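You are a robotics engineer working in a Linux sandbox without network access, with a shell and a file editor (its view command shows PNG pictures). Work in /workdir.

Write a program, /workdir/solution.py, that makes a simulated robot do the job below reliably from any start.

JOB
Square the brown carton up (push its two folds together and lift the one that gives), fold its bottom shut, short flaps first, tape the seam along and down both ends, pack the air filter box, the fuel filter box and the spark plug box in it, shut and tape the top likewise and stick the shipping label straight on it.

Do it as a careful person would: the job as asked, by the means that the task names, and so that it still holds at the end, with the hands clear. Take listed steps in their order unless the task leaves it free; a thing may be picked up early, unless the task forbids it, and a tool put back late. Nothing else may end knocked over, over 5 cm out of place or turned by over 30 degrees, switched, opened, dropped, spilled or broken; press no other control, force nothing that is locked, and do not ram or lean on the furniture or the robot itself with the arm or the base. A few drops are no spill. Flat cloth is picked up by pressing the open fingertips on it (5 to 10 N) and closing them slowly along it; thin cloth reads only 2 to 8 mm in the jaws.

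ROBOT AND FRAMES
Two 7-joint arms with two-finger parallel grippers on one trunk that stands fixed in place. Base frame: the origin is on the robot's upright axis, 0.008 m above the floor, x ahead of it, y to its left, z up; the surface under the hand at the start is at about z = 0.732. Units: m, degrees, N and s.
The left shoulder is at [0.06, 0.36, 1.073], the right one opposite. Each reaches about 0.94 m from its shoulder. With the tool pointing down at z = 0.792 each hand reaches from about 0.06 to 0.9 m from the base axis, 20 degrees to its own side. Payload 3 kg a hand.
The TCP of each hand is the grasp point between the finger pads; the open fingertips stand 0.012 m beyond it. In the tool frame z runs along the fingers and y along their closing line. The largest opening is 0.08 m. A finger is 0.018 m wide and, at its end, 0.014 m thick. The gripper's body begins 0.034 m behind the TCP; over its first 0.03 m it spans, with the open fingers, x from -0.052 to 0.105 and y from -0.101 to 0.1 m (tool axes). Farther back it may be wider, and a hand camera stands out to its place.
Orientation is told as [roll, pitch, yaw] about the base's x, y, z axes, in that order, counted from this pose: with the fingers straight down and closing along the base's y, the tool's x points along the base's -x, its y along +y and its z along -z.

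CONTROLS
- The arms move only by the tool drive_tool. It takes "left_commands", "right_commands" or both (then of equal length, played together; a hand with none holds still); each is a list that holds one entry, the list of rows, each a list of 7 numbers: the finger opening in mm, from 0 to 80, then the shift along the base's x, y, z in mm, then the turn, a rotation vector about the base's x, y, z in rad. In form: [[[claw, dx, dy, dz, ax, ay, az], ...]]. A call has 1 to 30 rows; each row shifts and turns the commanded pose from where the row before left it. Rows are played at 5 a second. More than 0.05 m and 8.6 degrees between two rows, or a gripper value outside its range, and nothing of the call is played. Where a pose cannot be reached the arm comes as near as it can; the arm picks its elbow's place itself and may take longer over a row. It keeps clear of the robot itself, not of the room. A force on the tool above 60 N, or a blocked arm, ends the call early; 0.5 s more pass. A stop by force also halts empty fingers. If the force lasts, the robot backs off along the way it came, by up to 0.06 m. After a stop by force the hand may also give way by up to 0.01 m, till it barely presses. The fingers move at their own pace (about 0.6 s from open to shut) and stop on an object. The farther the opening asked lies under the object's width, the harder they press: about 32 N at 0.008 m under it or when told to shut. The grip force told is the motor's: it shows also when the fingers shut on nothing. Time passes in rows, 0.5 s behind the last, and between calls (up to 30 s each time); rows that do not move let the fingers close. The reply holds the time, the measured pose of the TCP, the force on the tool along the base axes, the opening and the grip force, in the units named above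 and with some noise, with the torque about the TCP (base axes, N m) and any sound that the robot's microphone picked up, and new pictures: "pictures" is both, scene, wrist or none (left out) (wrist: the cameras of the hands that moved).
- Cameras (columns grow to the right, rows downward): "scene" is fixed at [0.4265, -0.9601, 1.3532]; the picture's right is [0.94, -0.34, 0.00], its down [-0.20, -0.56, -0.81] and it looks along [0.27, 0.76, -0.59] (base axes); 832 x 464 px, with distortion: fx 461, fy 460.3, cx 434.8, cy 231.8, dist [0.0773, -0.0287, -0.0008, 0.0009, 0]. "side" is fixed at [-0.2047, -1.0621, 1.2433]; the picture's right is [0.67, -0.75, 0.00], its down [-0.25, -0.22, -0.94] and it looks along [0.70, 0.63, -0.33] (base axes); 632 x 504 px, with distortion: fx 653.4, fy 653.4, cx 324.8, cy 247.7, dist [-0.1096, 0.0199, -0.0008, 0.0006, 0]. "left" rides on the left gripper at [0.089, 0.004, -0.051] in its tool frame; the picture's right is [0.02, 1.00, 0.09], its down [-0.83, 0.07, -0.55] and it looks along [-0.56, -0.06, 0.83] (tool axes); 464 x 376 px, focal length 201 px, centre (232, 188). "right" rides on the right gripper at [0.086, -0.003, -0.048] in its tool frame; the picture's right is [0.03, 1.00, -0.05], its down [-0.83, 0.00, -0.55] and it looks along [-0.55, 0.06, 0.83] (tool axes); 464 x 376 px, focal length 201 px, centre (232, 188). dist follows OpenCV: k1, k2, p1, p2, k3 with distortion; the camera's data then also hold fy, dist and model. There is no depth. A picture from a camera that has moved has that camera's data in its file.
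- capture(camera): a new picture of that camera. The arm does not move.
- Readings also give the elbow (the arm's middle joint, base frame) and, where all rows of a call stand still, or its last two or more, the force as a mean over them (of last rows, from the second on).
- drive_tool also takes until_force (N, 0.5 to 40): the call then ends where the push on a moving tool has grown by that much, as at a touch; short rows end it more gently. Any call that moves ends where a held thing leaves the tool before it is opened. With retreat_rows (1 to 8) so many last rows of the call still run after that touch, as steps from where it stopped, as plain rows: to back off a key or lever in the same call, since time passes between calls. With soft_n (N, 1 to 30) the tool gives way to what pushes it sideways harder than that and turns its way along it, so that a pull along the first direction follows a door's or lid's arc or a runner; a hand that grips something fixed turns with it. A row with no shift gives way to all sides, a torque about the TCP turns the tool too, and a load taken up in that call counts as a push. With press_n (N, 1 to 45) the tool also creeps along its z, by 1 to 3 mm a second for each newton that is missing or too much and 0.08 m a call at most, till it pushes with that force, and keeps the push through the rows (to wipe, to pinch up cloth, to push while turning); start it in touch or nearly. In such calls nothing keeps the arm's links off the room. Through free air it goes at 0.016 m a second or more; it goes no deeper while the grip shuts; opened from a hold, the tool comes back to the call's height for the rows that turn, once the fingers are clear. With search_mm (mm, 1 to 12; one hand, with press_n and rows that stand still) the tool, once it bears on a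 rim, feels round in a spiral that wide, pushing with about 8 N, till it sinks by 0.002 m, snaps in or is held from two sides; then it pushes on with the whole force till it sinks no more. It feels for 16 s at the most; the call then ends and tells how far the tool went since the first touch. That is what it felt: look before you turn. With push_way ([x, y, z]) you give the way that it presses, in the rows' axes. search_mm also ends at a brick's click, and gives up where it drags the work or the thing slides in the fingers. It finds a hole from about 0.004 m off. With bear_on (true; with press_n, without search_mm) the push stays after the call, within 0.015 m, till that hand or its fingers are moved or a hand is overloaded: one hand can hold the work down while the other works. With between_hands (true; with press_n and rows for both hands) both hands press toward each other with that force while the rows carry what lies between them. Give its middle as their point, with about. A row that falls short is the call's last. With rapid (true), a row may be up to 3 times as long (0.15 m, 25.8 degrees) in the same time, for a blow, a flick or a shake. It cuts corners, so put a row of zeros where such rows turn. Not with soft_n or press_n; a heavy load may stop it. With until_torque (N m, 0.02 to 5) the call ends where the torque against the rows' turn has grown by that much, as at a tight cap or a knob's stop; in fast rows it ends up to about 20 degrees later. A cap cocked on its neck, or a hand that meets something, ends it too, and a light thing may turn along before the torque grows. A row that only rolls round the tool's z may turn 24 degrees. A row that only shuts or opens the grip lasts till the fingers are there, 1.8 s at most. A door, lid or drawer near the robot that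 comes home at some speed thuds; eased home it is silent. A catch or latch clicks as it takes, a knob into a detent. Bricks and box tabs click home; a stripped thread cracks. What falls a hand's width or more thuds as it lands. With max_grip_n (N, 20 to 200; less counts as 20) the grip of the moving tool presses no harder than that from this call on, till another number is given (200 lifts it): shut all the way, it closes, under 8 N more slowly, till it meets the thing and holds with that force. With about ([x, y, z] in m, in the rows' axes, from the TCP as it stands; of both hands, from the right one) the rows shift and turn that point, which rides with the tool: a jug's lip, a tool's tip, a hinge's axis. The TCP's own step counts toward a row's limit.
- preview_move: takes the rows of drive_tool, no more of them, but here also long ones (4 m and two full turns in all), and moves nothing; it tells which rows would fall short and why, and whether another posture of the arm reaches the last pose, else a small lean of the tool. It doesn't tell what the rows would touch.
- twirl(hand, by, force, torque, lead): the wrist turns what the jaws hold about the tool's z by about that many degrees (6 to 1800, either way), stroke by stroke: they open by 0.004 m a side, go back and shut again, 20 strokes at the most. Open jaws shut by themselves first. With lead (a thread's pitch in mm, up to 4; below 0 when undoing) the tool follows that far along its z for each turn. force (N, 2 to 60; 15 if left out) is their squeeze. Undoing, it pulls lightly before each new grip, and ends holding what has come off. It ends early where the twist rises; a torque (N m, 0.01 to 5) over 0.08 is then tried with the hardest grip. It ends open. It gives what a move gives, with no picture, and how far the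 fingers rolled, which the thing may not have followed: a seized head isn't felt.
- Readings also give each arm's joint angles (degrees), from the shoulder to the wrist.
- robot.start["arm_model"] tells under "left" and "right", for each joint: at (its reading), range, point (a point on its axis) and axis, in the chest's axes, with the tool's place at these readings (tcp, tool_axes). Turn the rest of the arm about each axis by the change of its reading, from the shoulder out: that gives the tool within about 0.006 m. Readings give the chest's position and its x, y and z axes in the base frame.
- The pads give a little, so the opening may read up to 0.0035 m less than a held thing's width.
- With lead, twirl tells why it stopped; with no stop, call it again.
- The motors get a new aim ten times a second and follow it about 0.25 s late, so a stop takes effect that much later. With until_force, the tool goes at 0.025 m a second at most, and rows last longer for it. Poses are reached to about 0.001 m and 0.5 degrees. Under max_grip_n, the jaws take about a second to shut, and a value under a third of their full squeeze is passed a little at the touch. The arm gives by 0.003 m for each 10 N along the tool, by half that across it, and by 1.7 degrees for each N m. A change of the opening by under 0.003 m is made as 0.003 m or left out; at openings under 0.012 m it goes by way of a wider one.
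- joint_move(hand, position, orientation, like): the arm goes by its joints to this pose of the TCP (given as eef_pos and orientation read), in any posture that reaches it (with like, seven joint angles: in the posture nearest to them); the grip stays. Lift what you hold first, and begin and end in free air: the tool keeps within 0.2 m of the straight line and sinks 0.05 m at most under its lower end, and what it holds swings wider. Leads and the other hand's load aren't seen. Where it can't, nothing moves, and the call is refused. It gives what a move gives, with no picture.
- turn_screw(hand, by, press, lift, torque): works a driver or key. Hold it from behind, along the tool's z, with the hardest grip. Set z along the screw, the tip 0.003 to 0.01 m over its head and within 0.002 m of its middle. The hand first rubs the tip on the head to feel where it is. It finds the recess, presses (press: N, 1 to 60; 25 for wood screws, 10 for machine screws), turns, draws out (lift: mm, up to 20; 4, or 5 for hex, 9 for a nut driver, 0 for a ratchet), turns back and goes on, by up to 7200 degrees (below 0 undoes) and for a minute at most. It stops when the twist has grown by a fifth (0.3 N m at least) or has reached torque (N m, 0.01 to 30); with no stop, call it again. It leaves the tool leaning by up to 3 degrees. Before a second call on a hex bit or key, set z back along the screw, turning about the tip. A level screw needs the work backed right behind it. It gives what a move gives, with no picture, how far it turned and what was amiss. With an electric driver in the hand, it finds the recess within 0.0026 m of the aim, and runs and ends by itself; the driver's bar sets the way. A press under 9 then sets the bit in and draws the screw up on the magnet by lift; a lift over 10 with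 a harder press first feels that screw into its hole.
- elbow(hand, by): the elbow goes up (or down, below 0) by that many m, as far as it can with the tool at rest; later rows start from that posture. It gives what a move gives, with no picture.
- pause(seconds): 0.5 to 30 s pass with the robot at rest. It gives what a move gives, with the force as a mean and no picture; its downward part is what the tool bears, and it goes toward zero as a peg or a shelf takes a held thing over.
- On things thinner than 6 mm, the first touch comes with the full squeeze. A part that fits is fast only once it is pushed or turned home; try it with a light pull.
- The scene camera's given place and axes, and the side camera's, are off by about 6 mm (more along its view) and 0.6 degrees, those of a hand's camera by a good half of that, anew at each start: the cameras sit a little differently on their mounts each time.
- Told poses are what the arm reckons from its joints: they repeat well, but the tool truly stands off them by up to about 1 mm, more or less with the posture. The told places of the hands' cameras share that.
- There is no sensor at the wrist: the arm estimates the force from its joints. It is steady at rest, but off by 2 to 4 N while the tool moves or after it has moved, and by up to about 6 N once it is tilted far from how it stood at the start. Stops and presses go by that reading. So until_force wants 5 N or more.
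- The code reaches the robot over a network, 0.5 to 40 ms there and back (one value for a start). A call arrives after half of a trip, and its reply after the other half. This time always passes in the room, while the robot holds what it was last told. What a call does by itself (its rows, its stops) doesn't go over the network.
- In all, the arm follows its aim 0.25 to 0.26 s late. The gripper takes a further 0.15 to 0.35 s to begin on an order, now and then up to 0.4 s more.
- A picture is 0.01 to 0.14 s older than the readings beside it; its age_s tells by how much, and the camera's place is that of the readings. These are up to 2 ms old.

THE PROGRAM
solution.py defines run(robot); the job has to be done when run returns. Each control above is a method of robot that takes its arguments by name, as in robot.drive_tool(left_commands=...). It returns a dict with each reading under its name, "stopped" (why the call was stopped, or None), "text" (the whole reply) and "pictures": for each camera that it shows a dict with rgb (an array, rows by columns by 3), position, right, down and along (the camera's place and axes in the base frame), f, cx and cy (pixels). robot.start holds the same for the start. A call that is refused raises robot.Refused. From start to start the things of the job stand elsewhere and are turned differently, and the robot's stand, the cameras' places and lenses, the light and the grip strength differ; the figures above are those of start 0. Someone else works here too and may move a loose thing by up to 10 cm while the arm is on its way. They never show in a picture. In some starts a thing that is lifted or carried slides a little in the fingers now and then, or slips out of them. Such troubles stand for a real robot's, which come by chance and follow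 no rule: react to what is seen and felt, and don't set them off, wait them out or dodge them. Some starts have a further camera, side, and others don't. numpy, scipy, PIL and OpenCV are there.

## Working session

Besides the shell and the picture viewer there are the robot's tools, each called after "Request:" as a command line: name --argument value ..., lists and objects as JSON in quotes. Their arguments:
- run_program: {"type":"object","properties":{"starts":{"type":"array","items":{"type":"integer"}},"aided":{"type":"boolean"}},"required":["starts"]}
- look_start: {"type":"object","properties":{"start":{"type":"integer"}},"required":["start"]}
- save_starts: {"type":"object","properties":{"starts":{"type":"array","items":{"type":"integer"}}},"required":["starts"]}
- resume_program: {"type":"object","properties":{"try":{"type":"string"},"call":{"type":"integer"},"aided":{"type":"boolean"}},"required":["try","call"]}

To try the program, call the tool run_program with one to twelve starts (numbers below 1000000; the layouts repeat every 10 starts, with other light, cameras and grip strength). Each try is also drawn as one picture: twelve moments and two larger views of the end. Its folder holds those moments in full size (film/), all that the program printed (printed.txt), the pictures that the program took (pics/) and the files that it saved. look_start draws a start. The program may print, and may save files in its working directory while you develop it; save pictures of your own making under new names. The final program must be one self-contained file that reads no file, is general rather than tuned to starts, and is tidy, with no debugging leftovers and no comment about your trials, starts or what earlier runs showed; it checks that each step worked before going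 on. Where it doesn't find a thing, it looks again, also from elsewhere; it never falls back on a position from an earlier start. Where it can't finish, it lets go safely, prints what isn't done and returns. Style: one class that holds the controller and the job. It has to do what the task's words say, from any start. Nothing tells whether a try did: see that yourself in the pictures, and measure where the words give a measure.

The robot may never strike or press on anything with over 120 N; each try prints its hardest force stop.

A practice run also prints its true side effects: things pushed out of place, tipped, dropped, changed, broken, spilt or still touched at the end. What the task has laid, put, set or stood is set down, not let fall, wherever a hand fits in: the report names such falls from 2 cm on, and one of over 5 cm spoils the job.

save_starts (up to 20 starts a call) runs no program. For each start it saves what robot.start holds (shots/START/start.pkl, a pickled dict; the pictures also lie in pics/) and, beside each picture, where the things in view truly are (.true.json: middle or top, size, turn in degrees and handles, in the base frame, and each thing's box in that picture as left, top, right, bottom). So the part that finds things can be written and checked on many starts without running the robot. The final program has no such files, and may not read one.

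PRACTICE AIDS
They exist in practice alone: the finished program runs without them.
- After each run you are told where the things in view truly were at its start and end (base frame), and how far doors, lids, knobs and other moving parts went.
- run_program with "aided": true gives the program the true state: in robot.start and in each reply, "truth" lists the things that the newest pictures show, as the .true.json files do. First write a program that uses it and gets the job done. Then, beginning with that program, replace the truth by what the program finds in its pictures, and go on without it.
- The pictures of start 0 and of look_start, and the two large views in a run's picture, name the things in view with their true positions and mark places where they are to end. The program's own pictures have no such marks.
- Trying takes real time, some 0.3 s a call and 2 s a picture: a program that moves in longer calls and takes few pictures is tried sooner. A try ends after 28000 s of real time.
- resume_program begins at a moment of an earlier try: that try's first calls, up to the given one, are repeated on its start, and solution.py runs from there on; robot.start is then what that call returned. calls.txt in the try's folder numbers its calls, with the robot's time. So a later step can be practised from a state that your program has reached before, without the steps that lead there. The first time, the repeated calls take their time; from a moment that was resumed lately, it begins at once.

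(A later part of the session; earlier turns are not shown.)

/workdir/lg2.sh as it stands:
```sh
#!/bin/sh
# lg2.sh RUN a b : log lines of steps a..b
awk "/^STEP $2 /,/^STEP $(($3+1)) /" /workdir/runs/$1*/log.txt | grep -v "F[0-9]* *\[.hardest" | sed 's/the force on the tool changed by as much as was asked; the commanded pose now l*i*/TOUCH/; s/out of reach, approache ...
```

Request:
run_program --starts '[130,131,132,133,134,135,136,137,138,139]' --aided true

```text
start 130: the program ran to its end; ended at 1446 s after 681 calls; force stops 0; side effects: none; picture: runs/125_start130/film.png
truly, at the start (base frame, m): brown carton middle [0.66, -0.335, 0.734], turned -97.0 degrees; air filter box middle [0.63, -0.12, 0.751], turned -107.0 degrees; brown carton inside top [0.615, -0.33, 0.81], turned -97.0 degrees; fuel filter box middle [0.738, -0.162, 0.751], turned 170.0 degrees; spark plug box middle [0.693, 0.0, 0.745], turned 77.0 degrees; shipping label middle [0.796, -0.023, 0.807], turned -119.0 degrees; brown carton back bottom flap middle [0.553, -0.473, 0.743], turned to 0.0 degrees (shut 90.0, open 0.0); brown carton right bottom flap middle [0.552, -0.508, 0.736], turned to -0.0 degrees (shut 90.0, open 0.0); label feeder middle [0.819, -0.035, 0.769], turned -119.0 degrees; brown carton back wall middle [0.641, -0.484, 0.743], turned to 178.0 degrees (shut 90.0, open 0.0); brown carton right wall middle [0.636, -0.519, 0.736], turned to 2.0 degrees (shut 90.0, open 0.0); brown carton front bottom flap middle [0.571, -0.324, 0.734], turned to 0.0 degrees (shut 90.0, open 0.0); brown carton left bottom flap middle [0.58, -0.29, 0.74], turned to 0.0 degrees (shut 90.0, open 0.0); brown carton back top flap middle [0.729, -0.495, 0.743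], turned to 0.0 degrees (shut 90.0, open 0.0); brown carton right top flap middle [0.72, -0.53, 0.736], turned to -0.0 degrees (shut 90.0, open 0.0); brown carton left wall middle [0.664, -0.301, 0.74], turned to 2.0 degrees (shut 90.0, open 0.0)
truly, at the end (base frame, m): brown carton middle [0.627, -0.224, 0.784], turned 175.0 degrees; air filter box middle [0.637, -0.163, 0.754], turned -94.0 degrees; brown carton inside top [0.633, -0.148, 0.74], turned 175.0 degrees; fuel filter box middle [0.641, -0.134, 0.792], turned -95.0 degrees; spark plug box middle [0.578, -0.127, 0.752], turned -94.0 degrees; shipping label middle [0.631, -0.122, 0.837], turned -95.0 degrees; brown carton front top flap middle [0.63, -0.186, 0.835], turned to 90.3 degrees (shut 90.0, open 0.0); brown carton right top flap middle [0.559, -0.141, 0.83], turned to 92.0 degrees (shut 90.0, open 0.0); brown carton right wall middle [0.521, -0.138, 0.784], turned to 89.1 degrees (shut 90.0, open 0.0); brown carton back top flap middle [0.634, -0.109, 0.835], turned to 90.4 degrees (shut 90.0, open 0.0); brown carton left top flap middle [0.706, -0.154, 0.83], turned to 91.0 degrees (shut 90.0, open 0.0); brown carton front bottom flap middle [0.63, -0.186, 0.734], turned to 90.0 degrees (shut 90.0, open 0.0); brown carton right bottom flap middle [0.559, -0.141, 0.737], turned to 89.7 degrees (shut 90.0, open 0.0)
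truly, parts that move: brown carton back bottom flap turns from 90 (shut) to 0 (open) degrees: 0 at the start, -87.1 to 90.4 on the way, 90 at the end; brown carton right bottom flap turns from 90 (shut) to 0 (open) degrees: -0 at the start, -0 to 149 on the way, 89.7 at the end; brown carton back wall turns from 90 (shut) to 0 (open) degrees: 178 at the start, 45 to 178 on the way, 90.9 at the end; brown carton right wall turns from 90 (shut) to 0 (open) degrees: 2 at the start, 2 to 135 on the way, 89.1 at the end; brown carton front bottom flap turns from 90 (shut) to 0 (open) degrees: 0 at the start, -88.1 to 90.5 on the way, 90 at the end; brown carton left bottom flap turns from 90 (shut) to 0 (open) degrees: 0 at the start, 0 to 153.6 on the way, 90.4 at the end; brown carton back top flap turns from 90 (shut) to 0 (open) degrees: 0 at the start, -86.1 to 90.4 on the way, 90.4 at the end; brown carton right top flap turns from 90 (shut) to 0 (open) degrees: -0 at the start, -0 to 151.4 on the way, 92 at the end

start 131: the program ran to its end; ended at 1353 s after 638 calls; force stops 0; side effects: none; picture: runs/125_start131/film.png
truly, at the start (base frame, m): brown carton middle [0.755, -0.373, 0.745], turned -107.0 degrees; air filter box middle [0.618, -0.2, 0.762], turned 130.0 degrees; brown carton inside top [0.712, -0.359, 0.822], turned -107.0 degrees; fuel filter box middle [0.798, -0.079, 0.762], turned -23.0 degrees; spark plug box middle [0.736, -0.163, 0.757], turned -96.0 degrees; shipping label middle [0.918, -0.122, 0.819], turned -97.0 degrees; brown carton front bottom flap middle [0.67, -0.346, 0.745], turned to 0.0 degrees (shut 90.0, open 0.0); brown carton back bottom flap middle [0.626, -0.489, 0.754], turned to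 0.0 degrees (shut 90.0, open 0.0); brown carton left bottom flap middle [0.684, -0.314, 0.752], turned to 0.0 degrees (shut 90.0, open 0.0); brown carton right bottom flap middle [0.619, -0.524, 0.748], turned to -0.0 degrees (shut 90.0, open 0.0)
truly, at the end (base frame, m): brown carton middle [0.666, -0.013, 0.796], turned 171.0 degrees; air filter box middle [0.68, 0.046, 0.766], turned 82.0 degrees; brown carton inside top [0.678, 0.062, 0.751], turned 171.0 degrees; fuel filter box middle [0.681, 0.046, 0.803], turned -99.0 degrees; spark plug box middle [0.627, 0.086, 0.764], turned -101.0 degrees; shipping label middle [0.678, 0.089, 0.848], turned -99.0 degrees; brown carton right top flap middle [0.603, 0.075, 0.84], turned to 94.4 degrees (shut 90.0, open 0.0); brown carton right wall middle [0.566, 0.08, 0.796], turned to 88.7 degrees (shut 90.0, open 0.0); brown carton back top flap middle [0.681, 0.101, 0.846], turned to 90.4 degrees (shut 90.0, open 0.0); brown carton back wall middle [0.686, 0.139, 0.796], turned to 91.3 degrees (shut 90.0, open 0.0)
truly, parts that move: brown carton front bottom flap turns from 90 (shut) to 0 (open) degrees: 0 at the start, -88.3 to 90.4 on the way, 90 at the end; brown carton back bottom flap turns from 90 (shut) to 0 (open) degrees: 0 at the start, -86.5 to 90.4 on the way, 90 at the end; brown carton left bottom flap turns from 90 (shut) to 0 (open) degrees: 0 at the start, 0 to 154.8 on the way, 91.1 at the end; brown carton right bottom flap turns from 90 (shut) to 0 (open) degrees: -0 at the start, -0.1 to 148.8 on the way, 89.7 at the end; brown carton right wall turns from 90 (shut) to 0 (open) degrees: 2 at the start, 2 to 135 on the way, 88.7 at the end; brown carton back wall turns from 90 (shut) to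 0 (open) degrees: 178 at the start, 45 to 178 on the way, 91.3 at the end; brown carton back top flap turns from 90 (shut) to 0 (open) degrees: 0 at the start, -86 to 90.4 on the way, 90.4 at the end; brown carton front top flap turns from 90 (shut) to 0 (open) degrees: 0 at the start, -87.2 to 90.4 on the way, 90.3 at the end

start 132: the program ran to its end; ended at 1321 s after 626 calls; force stops 0; side effects: none; picture: runs/125_start132/film.png
truly, at the start (base frame, m): brown carton middle [0.738, -0.038, 0.744], turned -107.0 degrees; air filter box middle [0.62, 0.221, 0.761], turned 145.0 degrees; brown carton inside top [0.695, -0.026, 0.821], turned -107.0 degrees; fuel filter box middle [0.765, 0.164, 0.761], turned 137.0 degrees; spark plug box middle [0.752, 0.316, 0.756], turned 100.0 degrees; shipping label middle [0.933, 0.18, 0.817], turned -78.0 degrees; brown carton back bottom flap middle [0.609, -0.156, 0.753], turned to 0.0 degrees (shut 90.0, open 0.0); brown carton right bottom flap middle [0.603, -0.191, 0.747], turned to -0.0 degrees (shut 90.0, open 0.0); brown carton back wall middle [0.694, -0.182, 0.753], turned to 178.0 degrees (shut 90.0, open 0.0); brown carton right wall middle [0.684, -0.216, 0.747], turned to 2.0 degrees (shut 90.0, open 0.0); brown carton front bottom flap middle [0.653, -0.013, 0.744], turned to 0.0 degrees (shut 90.0, open 0.0); brown carton back top flap middle [0.779, -0.208, 0.753], turned to 0.0 degrees (shut 90.0, open 0.0); brown carton right top flap middle [0.765, -0.24, 0.747], turned to -0.0 degrees (shut 90.0, open 0.0); brown carton left bottom flap middle [0.667, 0.02, 0.751], turned to 0.0 degrees (shut 90.0, open 0.0); brown carton left wall middle [0.748, -0.005, 0.751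], turned to 2.0 degrees (shut 90.0, open 0.0); brown carton front top flap middle [0.823, -0.064, 0.744], turned to 0.0 degrees (shut 90.0, open 0.0)
truly, at the end (base frame, m): brown carton middle [0.661, -0.096, 0.795], turned 167.0 degrees; air filter box middle [0.679, -0.036, 0.765], turned -103.0 degrees; brown carton inside top [0.678, -0.022, 0.75], turned 167.0 degrees; fuel filter box middle [0.679, -0.038, 0.803], turned 77.0 degrees; spark plug box middle [0.619, -0.025, 0.763], turned -102.0 degrees; shipping label middle [0.68, 0.002, 0.847], turned -102.0 degrees
truly, parts that move: brown carton back bottom flap turns from 90 (shut) to 0 (open) degrees: 0 at the start, -87.1 to 90.4 on the way, 90 at the end; brown carton right bottom flap turns from 90 (shut) to 0 (open) degrees: -0 at the start, -0 to 152.9 on the way, 89.7 at the end; brown carton back wall turns from 90 (shut) to 0 (open) degrees: 178 at the start, 45 to 178 on the way, 91.6 at the end; brown carton right wall turns from 90 (shut) to 0 (open) degrees: 2 at the start, 2 to 135 on the way, 88.4 at the end; brown carton front bottom flap turns from 90 (shut) to 0 (open) degrees: 0 at the start, -87.6 to 90.4 on the way, 90 at the end; brown carton back top flap turns from 90 (shut) to 0 (open) degrees: 0 at the start, -86.1 to 90.4 on the way, 90.3 at the end; brown carton right top flap turns from 90 (shut) to 0 (open) degrees: -0 at the start, -0 to 146.2 on the way, 90.7 at the end; brown carton left bottom flap turns from 90 (shut) to 0 (open) degrees: 0 at the start, 0 to 147.8 on the way, 89.7 at the end

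start 133: the program ran to its end; ended at 1305 s after 609 calls; force stops 0; side effects: none; picture: runs/125_start133/film.png
truly, at the start (base frame, m): brown carton middle [0.74, 0.001, 0.749], turned -104.0 degrees; air filter box middle [0.659, 0.205, 0.767], turned -112.0 degrees; brown carton inside top [0.696, 0.012, 0.825], turned -104.0 degrees; fuel filter box middle [0.793, 0.19, 0.767], turned 109.0 degrees; spark plug box middle [0.747, 0.299, 0.761], turned 175.0 degrees; shipping label middle [0.91, 0.198, 0.822], turned -93.0 degrees; brown carton back bottom flap middle [0.618, -0.124, 0.758], turned to 0.0 degrees (shut 90.0, open 0.0); brown carton right bottom flap middle [0.613, -0.159, 0.751], turned to -0.0 degrees (shut 90.0, open 0.0); brown carton back wall middle [0.704, -0.145, 0.758], turned to 178.0 degrees (shut 90.0, open 0.0); brown carton right wall middle [0.696, -0.179, 0.751], turned to 2.0 degrees (shut 90.0, open 0.0); brown carton front bottom flap middle [0.653, 0.022, 0.749], turned to 0.0 degrees (shut 90.0, open 0.0); brown carton left bottom flap middle [0.665, 0.055, 0.755], turned to 0.0 degrees (shut 90.0, open 0.0); brown carton left wall middle [0.748, 0.035, 0.755], turned to 2.0 degrees (shut 90.0, open 0.0); brown carton back top flap middle [0.79, -0.166, 0.758], turned to 0.0 degrees (shut 90.0, open 0.0); brown carton right top flap middle [0.778, -0.199, 0.751], turned to -0.0 degrees (shut 90.0, open 0.0)
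truly, at the end (base frame, m): brown carton middle [0.661, -0.162, 0.799], turned 165.0 degrees; air filter box middle [0.68, -0.101, 0.771], turned -105.0 degrees; brown carton inside top [0.681, -0.088, 0.755], turned 165.0 degrees; fuel filter box middle [0.68, -0.103, 0.811], turned 75.0 degrees; spark plug box middle [0.626, -0.088, 0.768], turned -103.0 degrees; shipping label middle [0.68, -0.065, 0.852], turned -105.0 degrees; brown carton front top flap middle [0.671, -0.125, 0.85], turned to 90.3 degrees (shut 90.0, open 0.0); brown carton right top flap middle [0.607, -0.067, 0.846], turned to 90.0 degrees (shut 90.0, open 0.0)
truly, parts that move: brown carton back bottom flap turns from 90 (shut) to 0 (open) degrees: 0 at the start, -87.4 to 90.4 on the way, 90 at the end; brown carton right bottom flap turns from 90 (shut) to 0 (open) degrees: -0 at the start, -0 to 151.3 on the way, 89.7 at the end; brown carton back wall turns from 90 (shut) to 0 (open) degrees: 178 at the start, 45 to 178 on the way, 92 at the end; brown carton right wall turns from 90 (shut) to 0 (open) degrees: 2 at the start, 2 to 135 on the way, 88 at the end; brown carton front bottom flap turns from 90 (shut) to 0 (open) degrees: 0 at the start, -87.6 to 90.4 on the way, 90 at the end; brown carton left bottom flap turns from 90 (shut) to 0 (open) degrees: 0 at the start, 0 to 152.6 on the way, 89.9 at the end; brown carton left wall turns from 90 (shut) to 0 (open) degrees: 2 at the start, 2 to 135 on the way, 88 at the end; brown carton back top flap turns from 90 (shut) to 0 (open) degrees: 0 at the start, -87.1 to 90.3 on the way, 90.3 at the end

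start 134: the program ran to its end; ended at 1254 s after 585 calls; force stops 0; side effects: none; picture: runs/125_start134/film.png
truly, at the start (base frame, m): brown carton middle [0.715, -0.127, 0.746], turned -93.0 degrees; air filter box middle [0.621, 0.074, 0.764], turned 13.0 degrees; brown carton inside top [0.671, -0.124, 0.823], turned -93.0 degrees; fuel filter box middle [0.771, 0.091, 0.764], turned -116.0 degrees; spark plug box middle [0.753, 0.312, 0.758], turned -92.0 degrees; shipping label middle [0.873, 0.174, 0.82], turned -87.0 degrees; brown carton back bottom flap middle [0.619, -0.272, 0.755], turned to 0.0 degrees (shut 90.0, open 0.0); brown carton right bottom flap middle [0.621, -0.307, 0.749], turned to -0.0 degrees (shut 90.0, open 0.0); brown carton back wall middle [0.707, -0.277, 0.755], turned to 178.0 degrees (shut 90.0, open 0.0); brown carton right wall middle [0.705, -0.312, 0.749], turned to 2.0 degrees (shut 90.0, open 0.0); brown carton front bottom flap middle [0.627, -0.122, 0.746], turned to 0.0 degrees (shut 90.0, open 0.0); brown carton left bottom flap middle [0.633, -0.087, 0.753], turned to 0.0 degrees (shut 90.0, open 0.0); brown carton back top flap middle [0.796, -0.281, 0.755], turned to 0.0 degrees (shut 90.0, open 0.0); brown carton right top flap middle [0.79, -0.316, 0.749], turned to -0.0 degrees (shut 90.0, open 0.0); brown carton left wall middle [0.717, -0.092, 0.753], turned to 2.0 degrees (shut 90.0, open 0.0); brown carton front top flap middle [0.804, -0.132, 0.746], turned to 0.0 degrees (shut 90.0, open 0.0)
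truly, at the end (base frame, m): brown carton middle [0.655, -0.109, 0.797], turned 169.0 degrees; air filter box middle [0.67, -0.049, 0.768], turned -101.0 degrees; brown carton inside top [0.67, -0.034, 0.752], turned 169.0 degrees; fuel filter box middle [0.672, -0.053, 0.807], turned 79.0 degrees; spark plug box middle [0.613, -0.037, 0.765], turned -101.0 degrees; shipping label middle [0.669, -0.012, 0.849], turned -101.0 degrees
truly, parts that move: brown carton back bottom flap turns from 90 (shut) to 0 (open) degrees: 0 at the start, -87.6 to 90.4 on the way, 90 at the end; brown carton right bottom flap turns from 90 (shut) to 0 (open) degrees: -0 at the start, -0 to 151.2 on the way, 89.7 at the end; brown carton back wall turns from 90 (shut) to 0 (open) degrees: 178 at the start, 45.1 to 178 on the way, 91.7 at the end; brown carton right wall turns from 90 (shut) to 0 (open) degrees: 2 at the start, 2 to 134.9 on the way, 88.3 at the end; brown carton front bottom flap turns from 90 (shut) to 0 (open) degrees: 0 at the start, -86.8 to 90.4 on the way, 90 at the end; brown carton left bottom flap turns from 90 (shut) to 0 (open) degrees: 0 at the start, 0 to 151.8 on the way, 89.7 at the end; brown carton back top flap turns from 90 (shut) to 0 (open) degrees: 0 at the start, -87.4 to 90.4 on the way, 90.3 at the end; brown carton right top flap turns from 90 (shut) to 0 (open) degrees: -0 at the start, -0 to 148.9 on the way, 90.5 at the end

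start 135: the program ran to its end; ended at 1327 s after 609 calls; force stops 0; side effects: none; picture: runs/125_start135/film.png
truly, at the start (base frame, m): brown carton middle [0.7, -0.161, 0.742], turned -59.0 degrees; air filter box middle [0.595, 0.088, 0.761], turned 113.0 degrees; brown carton inside top [0.662, -0.184, 0.818], turned -59.0 degrees; fuel filter box middle [0.834, 0.032, 0.761], turned 166.0 degrees; spark plug box middle [0.685, 0.201, 0.755], turned -113.0 degrees; shipping label middle [0.905, 0.224, 0.815], turned -95.0 degrees; brown carton front bottom flap middle [0.624, -0.207, 0.742], turned to 0.0 degrees (shut 90.0, open 0.0); brown carton back bottom flap middle [0.701, -0.335, 0.751], turned to 0.0 degrees (shut 90.0, open 0.0); brown carton left bottom flap middle [0.609, -0.174, 0.748], turned to 0.0 degrees (shut 90.0, open 0.0); brown carton right bottom flap middle [0.723, -0.363, 0.744], turned to -0.0 degrees (shut 90.0, open 0.0); brown carton back wall middle [0.777, -0.289, 0.751], turned to 178.0 degrees (shut 90.0, open 0.0); brown carton left wall middle [0.682, -0.131, 0.748], turned to 2.0 degrees (shut 90.0, open 0.0); brown carton right wall middle [0.796, -0.319, 0.744], turned to 2.0 degrees (shut 90.0, open 0.0); brown carton left top flap middle [0.755, -0.087, 0.748], turned to 0.0 degrees (shut 90.0, open 0.0); brown carton front top flap middle [0.776, -0.115, 0.742], turned to 0.0 degrees (shut 90.0, open 0.0); brown carton back top flap middle [0.853, -0.243, 0.751], turned to 0.0 degrees (shut 90.0, open 0.0)
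truly, at the end (base frame, m): brown carton middle [0.661, -0.085, 0.792], turned 164.0 degrees; air filter box middle [0.68, -0.022, 0.766], turned -107.0 degrees; brown carton inside top [0.682, -0.011, 0.748], turned 164.0 degrees; fuel filter box middle [0.68, -0.025, 0.809], turned 74.0 degrees; spark plug box middle [0.618, -0.01, 0.762], turned 78.0 degrees; shipping label middle [0.686, 0.013, 0.845], turned -106.0 degrees
truly, parts that move: brown carton front bottom flap turns from 90 (shut) to 0 (open) degrees: 0 at the start, -87.3 to 90.4 on the way, 90 at the end; brown carton back bottom flap turns from 90 (shut) to 0 (open) degrees: 0 at the start, -88.4 to 90.4 on the way, 90 at the end; brown carton left bottom flap turns from 90 (shut) to 0 (open) degrees: 0 at the start, 0 to 151.5 on the way, 89.7 at the end; brown carton right bottom flap turns from 90 (shut) to 0 (open) degrees: -0 at the start, -0 to 151.8 on the way, 89.7 at the end; brown carton back wall turns from 90 (shut) to 0 (open) degrees: 178 at the start, 45.7 to 178 on the way, 92.5 at the end; brown carton left wall turns from 90 (shut) to 0 (open) degrees: 2 at the start, 2 to 134.3 on the way, 87.5 at the end; brown carton right wall turns from 90 (shut) to 0 (open) degrees: 2 at the start, 2 to 134.3 on the way, 87.5 at the end; brown carton left top flap turns from 90 (shut) to 0 (open) degrees: 0 at the start, -2 to 152.1 on the way, 92.4 at the end

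start 136: the program ran to its end; ended at 547 s after 269 calls; force stops 0; side effects: none; picture: runs/125_start136/film.png
truly, at the start (base frame, m): brown carton middle [0.703, -0.138, 0.747], turned -86.0 degrees; air filter box middle [0.68, 0.252, 0.765], turned 167.0 degrees; brown carton inside top [0.658, -0.141, 0.824], turned -86.0 degrees; fuel filter box middle [0.796, 0.106, 0.765], turned 158.0 degrees; spark plug box middle [0.667, 0.14, 0.759], turned 64.0 degrees; shipping label middle [0.857, 0.215, 0.821], turned -112.0 degrees; brown carton back bottom flap middle [0.625, -0.294, 0.756], turned to 0.0 degrees (shut 90.0, open 0.0); brown carton back wall middle [0.714, -0.287, 0.756], turned to 178.0 degrees (shut 90.0, open 0.0); brown carton front bottom flap middle [0.614, -0.144, 0.747], turned to 0.0 degrees (shut 90.0, open 0.0); brown carton left bottom flap middle [0.616, -0.109, 0.754], turned to 0.0 degrees (shut 90.0, open 0.0); brown carton left wall middle [0.7, -0.103, 0.754], turned to 2.0 degrees (shut 90.0, open 0.0); brown carton right bottom flap middle [0.632, -0.328, 0.75], turned to -0.0 degrees (shut 90.0, open 0.0); brown carton right wall middle [0.716, -0.322, 0.75], turned to 2.0 degrees (shut 90.0, open 0.0); brown carton back top flap middle [0.802, -0.281, 0.756], turned to 0.0 degrees (shut 90.0, open 0.0); brown carton front top flap middle [0.791, -0.131, 0.747], turned to 0.0 degrees (shut 90.0, open 0.0); brown carton left top flap middle [0.785, -0.096, 0.754], turned to 0.0 degrees (shut 90.0, open 0.0)
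truly, at the end (base frame, m): brown carton middle [0.632, -0.182, 0.872], turned 9.0 degrees; air filter box middle [0.68, 0.252, 0.765], turned 167.0 degrees; brown carton inside top [0.619, -0.106, 0.917], turned 9.0 degrees; fuel filter box middle [0.683, 0.361, 0.765], turned 159.0 degrees; spark plug box middle [0.781, 0.289, 0.759], turned 95.0 degrees; shipping label middle [0.857, 0.215, 0.821], turned -112.0 degrees; brown carton front bottom flap middle [0.636, -0.211, 0.947], turned to -51.5 degrees (shut 90.0, open 0.0); brown carton left bottom flap middle [0.544, -0.125, 0.957], turned to 3.7 degrees (shut 90.0, open 0.0); brown carton back bottom flap middle [0.667, -0.004, 0.946], turned to -51.7 degrees (shut 90.0, open 0.0); brown carton right bottom flap middle [0.754, -0.089, 0.956], turned to 12.2 degrees (shut 90.0, open 0.0); brown carton left wall middle [0.541, -0.125, 0.872], turned to 65.1 degrees (shut 90.0, open 0.0); brown carton back wall middle [0.672, -0.034, 0.872], turned to 114.9 degrees (shut 90.0, open 0.0); brown carton right wall middle [0.762, -0.091, 0.872], turned to 65.1 degrees (shut 90.0, open 0.0); brown carton front top flap middle [0.632, -0.181, 0.783], turned to 0.4 degrees (shut 90.0, open 0.0); brown carton left top flap middle [0.541, -0.125, 0.787], turned to 0.0 degrees (shut 90.0, open 0.0); brown carton back top flap middle [0.672, -0.034, 0.783], turned to -0.0 degrees (shut 90.0, open 0.0)
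truly, parts that move: brown carton back bottom flap turns from 90 (shut) to 0 (open) degrees: 0 at the start, -88.1 to 0 on the way, -51.7 at the end; brown carton back wall turns from 90 (shut) to 0 (open) degrees: 178 at the start, 45 to 178 on the way, 114.9 at the end; brown carton front bottom flap turns from 90 (shut) to 0 (open) degrees: 0 at the start, -88.1 to 0.7 on the way, -51.5 at the end; brown carton left bottom flap turns from 90 (shut) to 0 (open) degrees: 0 at the start, 0 to 7.8 on the way, 3.7 at the end; brown carton left wall turns from 90 (shut) to 0 (open) degrees: 2 at the start, 2 to 135 on the way, 65.1 at the end; brown carton right bottom flap turns from 90 (shut) to 0 (open) degrees: -0 at the start, -0 to 17.2 on the way, 12.2 at the end; brown carton right wall turns from 90 (shut) to 0 (open) degrees: 2 at the start, 2 to 135 on the way, 65.1 at the end; brown carton back top flap turns from 90 (shut) to 0 (open) degrees: 0 at the start, -0.3 to 0.3 on the way, -0 at the end

start 137: the program ran to its end; ended at 1384 s after 658 calls; force stops 0; side effects: none; picture: runs/125_start137/film.png
truly, at the start (base frame, m): brown carton middle [0.726, -0.034, 0.739], turned -82.0 degrees; air filter box middle [0.591, 0.195, 0.759], turned 64.0 degrees; brown carton inside top [0.682, -0.041, 0.816], turned -82.0 degrees; fuel filter box middle [0.64, 0.332, 0.759], turned 108.0 degrees; spark plug box middle [0.894, 0.14, 0.752], turned 132.0 degrees; shipping label middle [0.85, 0.282, 0.812], turned -80.0 degrees; brown carton back bottom flap middle [0.659, -0.195, 0.748], turned to 0.0 degrees (shut 90.0, open 0.0); brown carton back wall middle [0.747, -0.183, 0.748], turned to 178.0 degrees (shut 90.0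, open 0.0); brown carton front bottom flap middle [0.638, -0.047, 0.739], turned to 0.0 degrees (shut 90.0, open 0.0); brown carton left bottom flap middle [0.637, -0.011, 0.746], turned to 0.0 degrees (shut 90.0, open 0.0); brown carton left wall middle [0.721, 0.001, 0.746], turned to 2.0 degrees (shut 90.0, open 0.0); brown carton back top flap middle [0.835, -0.17, 0.748], turned to 0.0 degrees (shut 90.0, open 0.0); brown carton front top flap middle [0.814, -0.021, 0.739], turned to 0.0 degrees (shut 90.0, open 0.0); brown carton left top flap middle [0.805, 0.013, 0.746], turned to 0.0 degrees (shut 90.0, open 0.0); red tape gun middle [0.897, -0.438, 0.766], turned 77.0 degrees
truly, at the end (base frame, m): brown carton middle [0.651, -0.076, 0.79], turned 171.0 degrees; air filter box middle [0.665, -0.012, 0.762], turned -98.0 degrees; brown carton inside top [0.663, -0.001, 0.745], turned 171.0 degrees; fuel filter box middle [0.666, -0.017, 0.805], turned 81.0 degrees; spark plug box middle [0.599, -0.007, 0.759], turned 80.0 degrees; shipping label middle [0.661, 0.021, 0.842], turned -99.0 degrees
truly, parts that move: brown carton back bottom flap turns from 90 (shut) to 0 (open) degrees: 0 at the start, -87.9 to 90.4 on the way, 90 at the end; brown carton back wall turns from 90 (shut) to 0 (open) degrees: 178 at the start, 45 to 178 on the way, 91.6 at the end; brown carton front bottom flap turns from 90 (shut) to 0 (open) degrees: 0 at the start, -87.9 to 90.5 on the way, 90 at the end; brown carton left bottom flap turns from 90 (shut) to 0 (open) degrees: 0 at the start, 0 to 156.1 on the way, 90.5 at the end; brown carton left wall turns from 90 (shut) to 0 (open) degrees: 2 at the start, 2 to 135 on the way, 88.4 at the end; brown carton back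 top flap turns from 90 (shut) to 0 (open) degrees: 0 at the start, -87 to 90.3 on the way, 90.3 at the end; brown carton front top flap turns from 90 (shut) to 0 (open) degrees: 0 at the start, -87.6 to 90.3 on the way, 90.2 at the end; brown carton left top flap turns from 90 (shut) to 0 (open) degrees: 0 at the start, -1.6 to 147.4 on the way, 90 at the end

start 138: the program ran to its end; ended at 1080 s after 676 calls; force stops 0; side effects: none; picture: runs/125_start138/film.png
truly, at the start (base frame, m): brown carton middle [0.662, -0.298, 0.745], turned -68.0 degrees; air filter box middle [0.61, 0.009, 0.763], turned 96.0 degrees; brown carton inside top [0.62, -0.314, 0.822], turned -68.0 degrees; fuel filter box middle [0.884, -0.201, 0.763], turned -73.0 degrees; spark plug box middle [0.716, -0.054, 0.757], turned -37.0 degrees; shipping label middle [0.905, -0.04, 0.819], turned -90.0 degrees; brown carton left bottom flap middle [0.57, -0.297, 0.752], turned to 0.0 degrees (shut 90.0, open 0.0); brown carton front bottom flap middle [0.579, -0.331, 0.745], turned to 0.0 degrees (shut 90.0, open 0.0); brown carton back bottom flap middle [0.634, -0.47, 0.754], turned to 0.0 degrees (shut 90.0, open 0.0); brown carton left wall middle [0.649, -0.265, 0.752], turned to 2.0 degrees (shut 90.0, open 0.0); brown carton right bottom flap middle [0.65, -0.501, 0.748], turned to -0.0 degrees (shut 90.0, open 0.0); brown carton back wall middle [0.717, -0.438, 0.754], turned to 178.0 degrees (shut 90.0, open 0.0); brown carton left top flap middle [0.728, -0.234, 0.752], turned to 0.0 degrees (shut 90.0, open 0.0); brown carton front top flap middle [0.744, -0.266, 0.745], turned to 0.0 degrees (shut 90.0, open 0.0); brown carton back top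 flap middle [0.799, -0.405, 0.754], turned to 0.0 degrees (shut 90.0, open 0.0); red tape gun middle [0.668, -0.672, 0.772], turned 47.0 degrees
truly, at the end (base frame, m): brown carton middle [0.662, -0.298, 0.745], turned -68.0 degrees; air filter box middle [0.703, 0.174, 0.763], turned 138.0 degrees; brown carton inside top [0.62, -0.314, 0.822], turned -68.0 degrees; fuel filter box middle [0.884, -0.201, 0.763], turned -73.0 degrees; spark plug box middle [0.716, -0.054, 0.757], turned -37.0 degrees; shipping label middle [0.905, -0.04, 0.819], turned -90.0 degrees; brown carton left top flap middle [0.728, -0.234, 0.752], turned to 0.0 degrees (shut 90.0, open 0.0); label feeder middle [0.931, -0.04, 0.781], turned -90.0 degrees; brown carton left wall middle [0.649, -0.265, 0.752], turned to 2.0 degrees (shut 90.0, open 0.0); brown carton front top flap middle [0.744, -0.266, 0.745], turned to 0.0 degrees (shut 90.0, open 0.0); brown carton left bottom flap middle [0.57, -0.297, 0.752], turned to 0.0 degrees (shut 90.0, open 0.0); brown carton front bottom flap middle [0.579, -0.331, 0.745], turned to 0.0 degrees (shut 90.0, open 0.0); brown carton back top flap middle [0.799, -0.405, 0.754], turned to 0.0 degrees (shut 90.0, open 0.0); brown carton back wall middle [0.717, -0.438, 0.754], turned to 178.0 degrees (shut 90.0, open 0.0); brown carton back bottom flap middle [0.634, -0.47, 0.754], turned to 0.0 degrees (shut 90.0, open 0.0)
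truly, parts that move: brown carton left bottom flap turns from 90 (shut) to 0 (open) degrees: 0 at the start, 0 to 0 on the way, 0 at the end; brown carton front bottom flap turns from 90 (shut) to 0 (open) degrees: 0 at the start, 0 to 0 on the way, 0 at the end; brown carton back bottom flap turns from 90 (shut) to 0 (open) degrees: 0 at the start, 0 to 0 on the way, 0 at the end; brown carton left wall turns from 90 (shut) to 0 (open) degrees: 2 at the start, 2 to 2 on the way, 2 at the end; brown carton right bottom flap turns from 90 (shut) to 0 (open) degrees: -0 at the start, -0 to -0 on the way, -0 at the end; brown carton back wall turns from 90 (shut) to 0 (open) degrees: 178 at the start, 178 to 178 on the way, 178 at the end; brown carton left top flap turns from 90 (shut) to 0 (open) degrees: 0 at the start, 0 to 0 on the way, 0 at the end; brown carton front top flap turns from 90 (shut) to 0 (open) degrees: 0 at the start, 0 to 0 on the way, 0 at the end

start 139: the program ran to its end; ended at 280 s after 198 calls; force stops 0; side effects: none; picture: runs/125_start139/film.png
truly, at the start (base frame, m): brown carton middle [0.72, -0.077, 0.74], turned -84.0 degrees; air filter box middle [0.787, 0.089, 0.76], turned 13.0 degrees; brown carton inside top [0.676, -0.082, 0.817], turned -84.0 degrees; fuel filter box middle [0.902, 0.119, 0.76], turned -57.0 degrees; spark plug box middle [0.595, 0.175, 0.753], turned 97.0 degrees; shipping label middle [0.841, 0.239, 0.813], turned -88.0 degrees; brown carton back bottom flap middle [0.647, -0.235, 0.749], turned to 0.0 degrees (shut 90.0, open 0.0); brown carton right bottom flap middle [0.655, -0.27, 0.743], turned to -0.0 degrees (shut 90.0, open 0.0); brown carton front bottom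 flap middle [0.632, -0.086, 0.74], turned to 0.0 degrees (shut 90.0, open 0.0); label feeder middle [0.867, 0.24, 0.776], turned -88.0 degrees; brown carton left bottom flap middle [0.632, -0.051, 0.746], turned to 0.0 degrees (shut 90.0, open 0.0); brown carton back wall middle [0.736, -0.226, 0.749], turned to 178.0 degrees (shut 90.0, open 0.0); brown carton right wall middle [0.739, -0.262, 0.743], turned to 2.0 degrees (shut 90.0, open 0.0); brown carton left wall middle [0.717, -0.042, 0.746], turned to 2.0 degrees (shut 90.0, open 0.0); brown carton back top flap middle [0.824, -0.217, 0.749], turned to 0.0 degrees (shut 90.0, open 0.0); brown carton right top flap middle [0.824, -0.253, 0.743], turned to -0.0 degrees (shut 90.0, open 0.0)
truly, at the end (base frame, m): brown carton middle [0.72, -0.077, 0.74], turned -84.0 degrees; air filter box middle [0.732, 0.36, 0.76], turned 12.0 degrees; brown carton inside top [0.676, -0.082, 0.817], turned -84.0 degrees; fuel filter box middle [0.945, 0.031, 0.76], turned -58.0 degrees; spark plug box middle [0.563, 0.362, 0.753], turned 97.0 degrees; shipping label middle [0.841, 0.239, 0.813], turned -88.0 degrees; label feeder middle [0.867, 0.24, 0.776], turned -88.0 degrees; brown carton back top flap middle [0.824, -0.217, 0.749], turned to 0.0 degrees (shut 90.0, open 0.0); brown carton front top flap middle [0.809, -0.068, 0.74], turned to 0.0 degrees (shut 90.0, open 0.0); brown carton left top flap middle [0.801, -0.034, 0.746], turned to 0.0 degrees (shut 90.0, open 0.0); leaflet middle [1.092, -0.246, 0.871], turned -92.0 degrees; brown carton right top flap middle [0.824, -0.253, 0.743], turned to -0.0 degrees (shut 90.0, open 0.0); brown carton back wall middle [0.736, -0.226, 0.749], turned to 178.0 degrees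 (shut 90.0, open 0.0); brown carton left wall middle [0.717, -0.042, 0.746], turned to 2.0 degrees (shut 90.0, open 0.0); brown carton right wall middle [0.739, -0.262, 0.743], turned to 2.0 degrees (shut 90.0, open 0.0); brown carton back bottom flap middle [0.647, -0.235, 0.749], turned to 0.0 degrees (shut 90.0, open 0.0)
truly, parts that move: brown carton back bottom flap turns from 90 (shut) to 0 (open) degrees: 0 at the start, 0 to 0 on the way, 0 at the end; brown carton right bottom flap turns from 90 (shut) to 0 (open) degrees: -0 at the start, -0 to -0 on the way, -0 at the end; brown carton front bottom flap turns from 90 (shut) to 0 (open) degrees: 0 at the start, 0 to 0 on the way, 0 at the end; brown carton left bottom flap turns from 90 (shut) to 0 (open) degrees: 0 at the start, 0 to 0 on the way, 0 at the end; brown carton back wall turns from 90 (shut) to 0 (open) degrees: 178 at the start, 178 to 178 on the way, 178 at the end; brown carton right wall turns from 90 (shut) to 0 (open) degrees: 2 at the start, 2 to 2 on the way, 2 at the end; brown carton left wall turns from 90 (shut) to 0 (open) degrees: 2 at the start, 2 to 2 on the way, 2 at the end; brown carton back top flap turns from 90 (shut) to 0 (open) degrees: 0 at the start, 0 to 0 on the way, 0 at the end
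```

```bash
cd /workdir; cat sm.sh; ./sm.sh 125 7 | cut -c1-190
```

```text
#!/bin/sh
# short summary of runs: troubles only
cd /workdir; N=${1:-$(ls runs | tail -1 | cut -c1-3)}
for R in runs/${N}*; do echo "== $R $(tail -n 2 $R/printed.txt | cut -c1-200)"; awk '/^STEP/{s=$2; next} /^  \[[0-9]+\] / && !/NOT FOUND/ {next} /heard: snap.\]/{next} /F[0-9]+ +\[.hardest press[^,]*, trunk[^,]*\]/{next} /joint_move was refused/{next} {gsub(/  +/," "); gsub(/out of reach, approached as far as the arm can/,"OOR"); print s":"substr($0,1,170)}' $R/log.txt | head -${2:-14}; done
== runs/125_start130 
9: [302] elbow F4 ['right hand OOR: row 1']
17: [560] elbow F5 ['right hand OOR: row 1']
22:END (call 681, t 1446, cpu 51)
== runs/125_start131 
1:clear_away: the fingers met something over the fuel filter box
9: [283] elbow F7 ['right hand OOR: row 1']
17: [523] elbow F7 ['right hand OOR: row 1']
22:END (call 638, t 1353, cpu 41)
== runs/125_start132 
1:clear_away: it slipped out of the fingers
9: [269] elbow F5 ['right hand OOR: row 1']
17: [512] elbow F5 ['right hand OOR: row 1']
22:END (call 626, t 1321, cpu 39)
== runs/125_start133 
9: [267] elbow F5 ['right hand OOR: row 1']
17: [507] elbow F6 ['right hand OOR: row 1']
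22:END (call 609, t 1305, cpu 42)
== runs/125_start134 
9: [226] elbow F4 ['right hand OOR: row 1']
9: [267] drive_tool F2 stopped in row 8 (right hand): the held thing left the tool; the commanded pose is now the measured one ['heard: thud']
9:lay_gun_down: it slipped out of the fingers
17: [489] elbow F6 ['right hand OOR: row 1']
22:END (call 585, t 1254, cpu 36)
== runs/125_start135 
9: [265] elbow F3 ['right hand OOR: row 1']
17: [500] elbow F3 ['right hand OOR: row 1']
22:END (call 609, t 1327, cpu 39)
== runs/125_start136 
7:fold_short_flaps: a flap does not give
7:fold_short_flaps: the carton is not where it was
7:fold_short_flaps: a flap does not give
7:fold_short_flaps: the carton is not where it was
7:RuntimeError: the carton is not where it was
== runs/125_start137 
9: [297] elbow F7 ['right hand OOR: row 1']
17: [539] elbow F8 ['right hand OOR: row 1']
22:END (call 658, t 1384, cpu 45)
== runs/125_start138 
1: [60] spark v[58, 60] [0.49, 0.49] NOT FOUND
1:clear_away: the fingers missed the spark plug box
1:clear_away: the fingers missed the spark plug box
1:clear_away: the fingers missed the spark plug box
1:clear_away: the fingers missed the spark plug box
1:make_room: the fingers missed the spark plug box
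1:clear_away: the fingers missed the spark plug box
== runs/125_start139 
1:clear_away: the fuel filter box cannot be got at
1:clear_away: the fuel filter box cannot be got at
1:clear_away: the fuel filter box cannot be got at
1:clear_away: the fuel filter box cannot be got at
1:make_room: the fuel filter box cannot be got at
1:clear_away: the fuel filter box cannot be got at
1:clear_away: the fuel filter box cannot be got at
```

```bash
cd /workdir && W=200 ./lg2.sh 125_start136 5 7 | head -40; echo; W=160 ./lg2.sh 125_start139 1 1 | head -40; echo;  W=160 ./lg2.sh 125_start138 0 2 | head -50
```

```text
STEP 5 standing it bottom up (call 145, t 306, cpu 30)
 [151] confirm 0.80 2
 [162] carton v[158, 162] [0.91] [ 0.658 -0.076 -80.234] [90.9 0.9 -0.3 -0.4 -1.1] true th 91.1 at [ -0.9 0.2 126.2] yaw -0.6 tilt 0.0 flaps [0, 0, 0, 0]
STEP 6 turning it lengthwise (call 162, t 342, cpu 31)
 [168] confirm 0.80 1
 [180] carton v[177, 180] [0.95] [ 0.655 -0.074 -9.883] [89.2 -0.3 -1.8 -1.7 -0.3] true th 88.8 at [ 1.3 1.1 126.2] yaw -0.2 tilt 0.0 flaps [1, 0, 0, 0]
STEP 7 folding the short bottom flaps (call 180, t 369, cpu 31)
 [184] confirm 0.81 1
 [191] carton v[189, 191] [0.92] [ 0.656 -0.074 -9.857] [ 89. -51.4 -2. -53.7 -0. ] true th 88.7 at [ 1.4 1.1 126.2] yaw -0.0 tilt 0.0 flaps [-52, 0, -52, 0]
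 [198] confirm 0.83 2
fold_short_flaps: a flap does not give
 [211] confirm 0.43 29
 [218] carton v[216, 218] [0.88] [ 0.659 -0.097 17.998] [ 69. -50.2 -0.4 -52.4 -0. ] true th 68.6 at [ 1.1 0.1 126.2] yaw -0.4 tilt 0.0 flaps [-52, 1, -52, 0]
fold_short_flaps: the carton is not where it was
 [226] confirm 0.98 1
 [239] carton v[236, 239] [0.91] [ 0.659 -0.077 -10.677] [ 71.9 -51.1 0.6 -53.5 0.7] true th 71.6 at [ 1.5 0.9 126.1] yaw -0.2 tilt 0.0 flaps [-52, 1, -52, 0]
 [246] confirm 0.86 1
fold_short_flaps: a flap does not give
 [259] confirm 0.68 45
 [267] carton v[265, 267] [0.9] [ 0.65 -0.108 9.186] [ 65.3 -49.7 11.4 -52.8 3.5] true th 65.1 at [ 1.4 0.1 126.2] yaw -0.3 tilt 0.0 flaps [-52, 12, -52, 4]
fold_short_flaps: the carton is not where it was
RuntimeError: the carton is not where it was

STEP 1 making room (call 34, t 73, cpu 18)
 [38] air fi v[36, 38] [1.0] [ 0.788 0.088 -167.668] [1.06] true at [ 0.4 -0.8 20.7] yaw 0.7 scale 1.073 tilt 0
 [41] air fi v[41] [0.96] [ 0.789 0.09 -167.838] [1.07] true at [ 1.7 0.3 20.7] yaw 0.8 scale 1.073 tilt 0
 [57] release air 59.1 gap 58.7 F 2.6
 [60] air fi v[60] [0.96] [ 0.733 0.361 -168.142] [1.07] true at [ 1. 1. 20.7] yaw 0.1 scale 1.073 tilt 0
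 [64] spark v[62, 64] [0.93] [ 0.596 0.174 -83.212] [1.04] true at [-0.7 -0.8 13.7] yaw 0.2 scale 1.071 tilt 0
 [67] spark v[67] [1.0] [ 0.595 0.175 -83.477] [1.07] true at [ 0. 0.3 13.7] yaw 0.5 scale 1.071 tilt 0
 [79] release spa 29.8 gap 30.0 F 3.0
 [82] spark v[82] [1.0] [ 0.563 0.362 -83.513] [1.07] true at [-0.1 0. 13.7] yaw 0.5 scale 1.071 tilt 0
 [86] fuel f v[84, 86] [0.98] [ 0.902 0.118 -57.444] [1.06] true at [-0.6 0.4 20.7] yaw 0.4 scale 1.071 tilt 0
 [86] drag fue to [ 0.87 0.056 -57.444]
 [89] fuel f v[89] [1.0] [ 0.903 0.119 -57.522] [1.07] true at [-0.1 -0.9 20.7] yaw 0.5 scale 1.071 tilt 0
 [98] fuel f v[98] [0.0, 1.0, 0.85] [ 0.945 0.031 -58.117] [1.06] true at [-0.3 -0.4 20.7] yaw 0.1 scale 1.071 tilt 0
 [98] drag fue to [ 0.945 0.031 -58.117]
clear_away: the fuel filter box cannot be got at
 [104] fuel f v[102, 104] [1.0] [ 0.945 0.03 -58.5 ] [1.06] true at [-0.8 0. 20.7] yaw 0.5 scale 1.071 tilt 0
 [104] drag fue to [ 0.945 0.03 -58.5 ]
clear_away: the fuel filter box cannot be got at
 [110] fuel f v[108, 110] [1.0] [ 0.945 0.03 -58.609] [1.06] true at [-1. 0.7 20.7] yaw 0.6 scale 1.071 tilt 0
 [110] drag fue to [ 0.945 0.03 -58.609]
clear_away: the fuel filter box cannot be got at
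 [116] fuel f v[114, 116] [0.99] [ 0.945 0.03 -58.837] [1.06] true at [-0.7 0.6 20.7] yaw 0.8 scale 1.071 tilt 0
 [116] drag fue to [ 0.945 0.03 -58.837]
clear_away: the fuel filter box cannot be got at
make_room: the fuel filter box cannot be got at
 [124] fuel f v[122, 124] [0.97] [ 0.944 0.03 -59.191] [1.05] true at [-0.7 1. 20.7] yaw 1.2 scale 1.071 tilt 0
 [124] drag fue to [ 0.944 0.03 -59.191]
clear_away: the fuel filter box cannot be got at
 [130] fuel f v[128, 130] [0.98] [ 0.945 0.03 -59.008] [1.06] true at [-1. 0.8 20.7] yaw 1.0 scale 1.071 tilt 0
 [130] drag fue to [ 0.945 0.03 -59.008]
clear_away: the fuel filter box cannot be got at
 [136] fuel f v[134, 136] [0.99] [ 0.945 0.03 -58.845] [1.06] true at [-1.1 0.5 20.7] yaw 0.8 scale 1.071 tilt 0
 [136] drag fue to [ 0.945 0.03 -58.845]
clear_away: the fuel filter box cannot be got at
 [142] fuel f v[140, 142] [0.99] [ 0.945 0.03 -59.141] [1.05] true at [-1.2 0.9 20.7] yaw 1.1 scale 1.071 tilt 0
 [142] drag fue to [ 0.945 0.03 -59.141]
clear_away: the fuel filter box cannot be got at
make_room: the fuel filter box cannot be got at
 [150] fuel f v[148, 150] [0.99] [ 0.945 0.03 -59.002] [1.06] true at [-0.7 0.4 20.7] yaw 1.0 scale 1.071 tilt 0
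 [150] drag fue to [ 0.945 0.03 -59.002]

STEP 0 finding the things (call 0, t 0, cpu 1)
 [8] carton v[2, 4, 6, 8] [0.98] [ 0.662 -0.299 -68.34 ] [3.3] true th 2.0 at [-0.5 0.1 6.4] yaw -0.2
 [8] gun v[2, 4, 6, 8] [0.96, 0.37, 0.35, 0.32] [ 0.616 -0.754 46.156] [] true at [ 0.9 1.4 32. ] yaw 0.8
 [8] feeder v[2, 4, 6, 8] [0.98] [ 0.904 -0.039 0.511] [] true at [ 1.1 -0.8 78.9] yaw -0.5
 [8] board v[2, 4, 6, 8] [0.91] [ 0.972 -0.359 -4.422] [] 
 [8] spark v[2, 4, 6, 8] [0.99, 0.53] [ 0.714 -0.053 -36.916] [0.95] true at [ 2.4 0.7 17. ] yaw -0.1 scale 0.965 tilt 0
 [8] air fi v[2, 4, 6, 8] [0.94, 0.71, 0.61] [ 0.607 0.011 -85.02 ] [0.96] true at [ 1.7 2.6 23. ] yaw 1.0 scale 0.964 tilt 0
 [8] fuel f v[2, 4, 6, 8] [0.99, 0.75] [ 0.885 -0.2 -71.2 ] [0.94] true at [ 0. -1.5 23. ] yaw -1.8 scale 0.957 tilt 0
 [13] carton v[2, 4, 6, 8] [0.74, 0.74] [ 0.659 -0.3 -67.496] [-5.7] true th 2.0 at [ -0.1 3.3 -17.6] yaw -1.0
 [28] carton v[24] [0.67, 0.67] [ 0.656 -0.302 -66.457] [-5.1] true th 2.0 at [ -1.4 7.1 -17.6] yaw -2.1
 [36] carton v[30, 32, 34, 36] [0.76, 0.76] [ 0.654 -0.293 -67.916] [1.] true th 2.0 at [ 8. 5. -17.6] yaw -0.6
 [36] gun v[30, 32, 34, 36] [0.7, 0.7, 0.21, 0.23, 0.24] [ 0.609 -0.746 45.587] [] true at [ 0.4 -9.4 8. ] yaw 1.4
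 [36] feeder v[30, 32, 34, 36] [0.86] [ 0.9 -0.035 0.198] [] true at [ 5.2 -4.9 55. ] yaw -0.2
 [36] board v[30, 32, 34, 36] [0.6, 0.58] [ 0.962 -0.355 -5.371] [] 
 [36] spark v[30, 32, 34, 36] [0.97] [ 0.71 -0.047 -36.873] [0.92] true at [ 9.2 -2. -7. ] yaw -0.1 scale 0.965 tilt 0
 [36] air fi v[30, 32, 34, 36] [0.01, 0.98, 0.92] [ 0.528 -0.033 -41.744] [0.91] true at [ 9.4 -4.4 -1. ] yaw -1.3 scale 0.964 tilt 0
 [36] fuel f v[30, 32, 34, 36] [0.74, 0.74, 0.38] [ 0.878 -0.196 -73.879] [0.94] true at [ 6.2 4.3 -1. ] yaw 0.9 scale 0.957 tilt 0
STEP 1 making room (call 36, t 77, cpu 30)
 [40] air fi v[38, 40] [0.6, 0.59, 0.43] [ 0.527 -0.043 -42.462] [0.84] true at [ 3.5 3.7 -1. ] yaw -0.5 scale 0.964 tilt 0
 [43] air fi v[43] [1.0] [ 0.535 -0.049 -43.35 ] [0.94] true at [-6.6 2.1 -1. ] yaw 0.3 scale 0.964 tilt 0
 [53] release air 51.8 gap 52.8 F 4.0
 [56] air fi v[56] [1.0] [ 0.708 0.167 -42.686] [0.94] true at [-7.8 1.6 -1. ] yaw 0.7 scale 0.964 tilt 0
 [60] spark v[58, 60] [0.49, 0.49] NOT FOUND
 [68] spark v[62, 64, 66, 68] [0.85] [ 0.706 -0.048 -36.873] [0.92] true at [11.4 0.6 -7. ] yaw -0.1 scale 0.965 tilt 0
 [70] spark v[70] [1.0] [ 0.712 -0.048 -37.213] [0.94] true at [ 6.8 -2.2 -7. ] yaw 0.2 scale 0.965 tilt 0
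clear_away: the fingers missed the spark plug box
 [104] spark v[102, 104] [0.55, 0.53] [ 0.714 -0.065 -39.041] [0.95] true at [-5.5 9.6 -7. ] yaw 2.0 scale 0.965 tilt 0
 [107] spark v[107] [1.0] [ 0.712 -0.048 -37.26 ] [0.94] true at [ 6.1 -2.3 -7. ] yaw 0.3 scale 0.965 tilt 0
clear_away: the fingers missed the spark plug box
 [141] spark v[139, 141] [0.53, 0.44] [ 0.714 -0.065 -39.615] [0.94] true at [-5.5 9.7 -7. ] yaw 2.6 scale 0.965 tilt 0
 [144] spark v[144] [1.0] [ 0.713 -0.049 -37.129] [0.94] true at [ 5.6 -2.6 -7. ] yaw 0.1 scale 0.965 tilt 0
clear_away: the fingers missed the spark plug box
 [178] spark v[176, 178] [0.52, 0.41] [ 0.714 -0.065 -39.925] [0.95] true at [-5.5 9.7 -7. ] yaw 2.9 scale 0.965 tilt 0
 [181] spark v[181] [0.98] [ 0.712 -0.048 -37.018] [0.94] true at [ 6.3 -2.5 -7. ] yaw 0.0 scale 0.965 tilt 0
clear_away: the fingers missed the spark plug box
make_room: the fingers missed the spark plug box
 [217] spark v[215, 217] [0.52, 0.44] [ 0.714 -0.064 -38.488] [0.95] true at [-5.4 9.1 -7. ] yaw 1.5 scale 0.965 tilt 0
 [220] spark v[220] [1.0] [ 0.713 -0.048 -37.217] [0.94] true at [ 6.1 -2.5 -7. ] yaw 0.2 scale 0.965 tilt 0
clear_away: the fingers missed the spark plug box
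 [254] spark v[252, 254] [0.6, 0.43] [ 0.714 -0.065 -39.191] [0.95] true at [-5.9 9.7 -7. ] yaw 2.2 scale 0.965 tilt 0
 [257] spark v[257] [1.0] [ 0.713 -0.049 -36.989] [0.94] true at [ 5.8 -2.5 -7. ] yaw -0.0 scale 0.965 tilt 0
clear_away: the fingers missed the spark plug box
 [291] spark v[289, 291] [0.52, 0.48] [ 0.713 -0.065 -38.021] [0.94] true at [-5. 10.5 -7. ] yaw 1.0 scale 0.965 tilt 0
 [294] spark v[294] [0.95] [ 0.712 -0.049 -37.08 ] [0.94] true at [ 6.1 -2.2 -7. ] yaw 0.1 scale 0.965 tilt 0
clear_away: the fingers missed the spark plug box
 [328] spark v[326, 328] [0.52, 0.49] [ 0.714 -0.066 -38.535] [0.94] true at [-6. 10.4 -7. ] yaw 1.5 scale 0.965 tilt 0
 [331] spark v[331] [0.17, 0.93, 0.5] [ 0.712 -0.048 -37.018] [0.94] true at [ 6.5 -2.5 -7. ] yaw 0.0 scale 0.965 tilt 0
clear_away: the fingers missed the spark plug box
make_room: the fingers missed the spark plug box
 [367] spark v[365, 367] [0.52, 0.46] [ 0.714 -0.065 -38.318] [0.94] true at [-5.4 10. -7. ] yaw 1.3 scale 0.965 tilt 0
```

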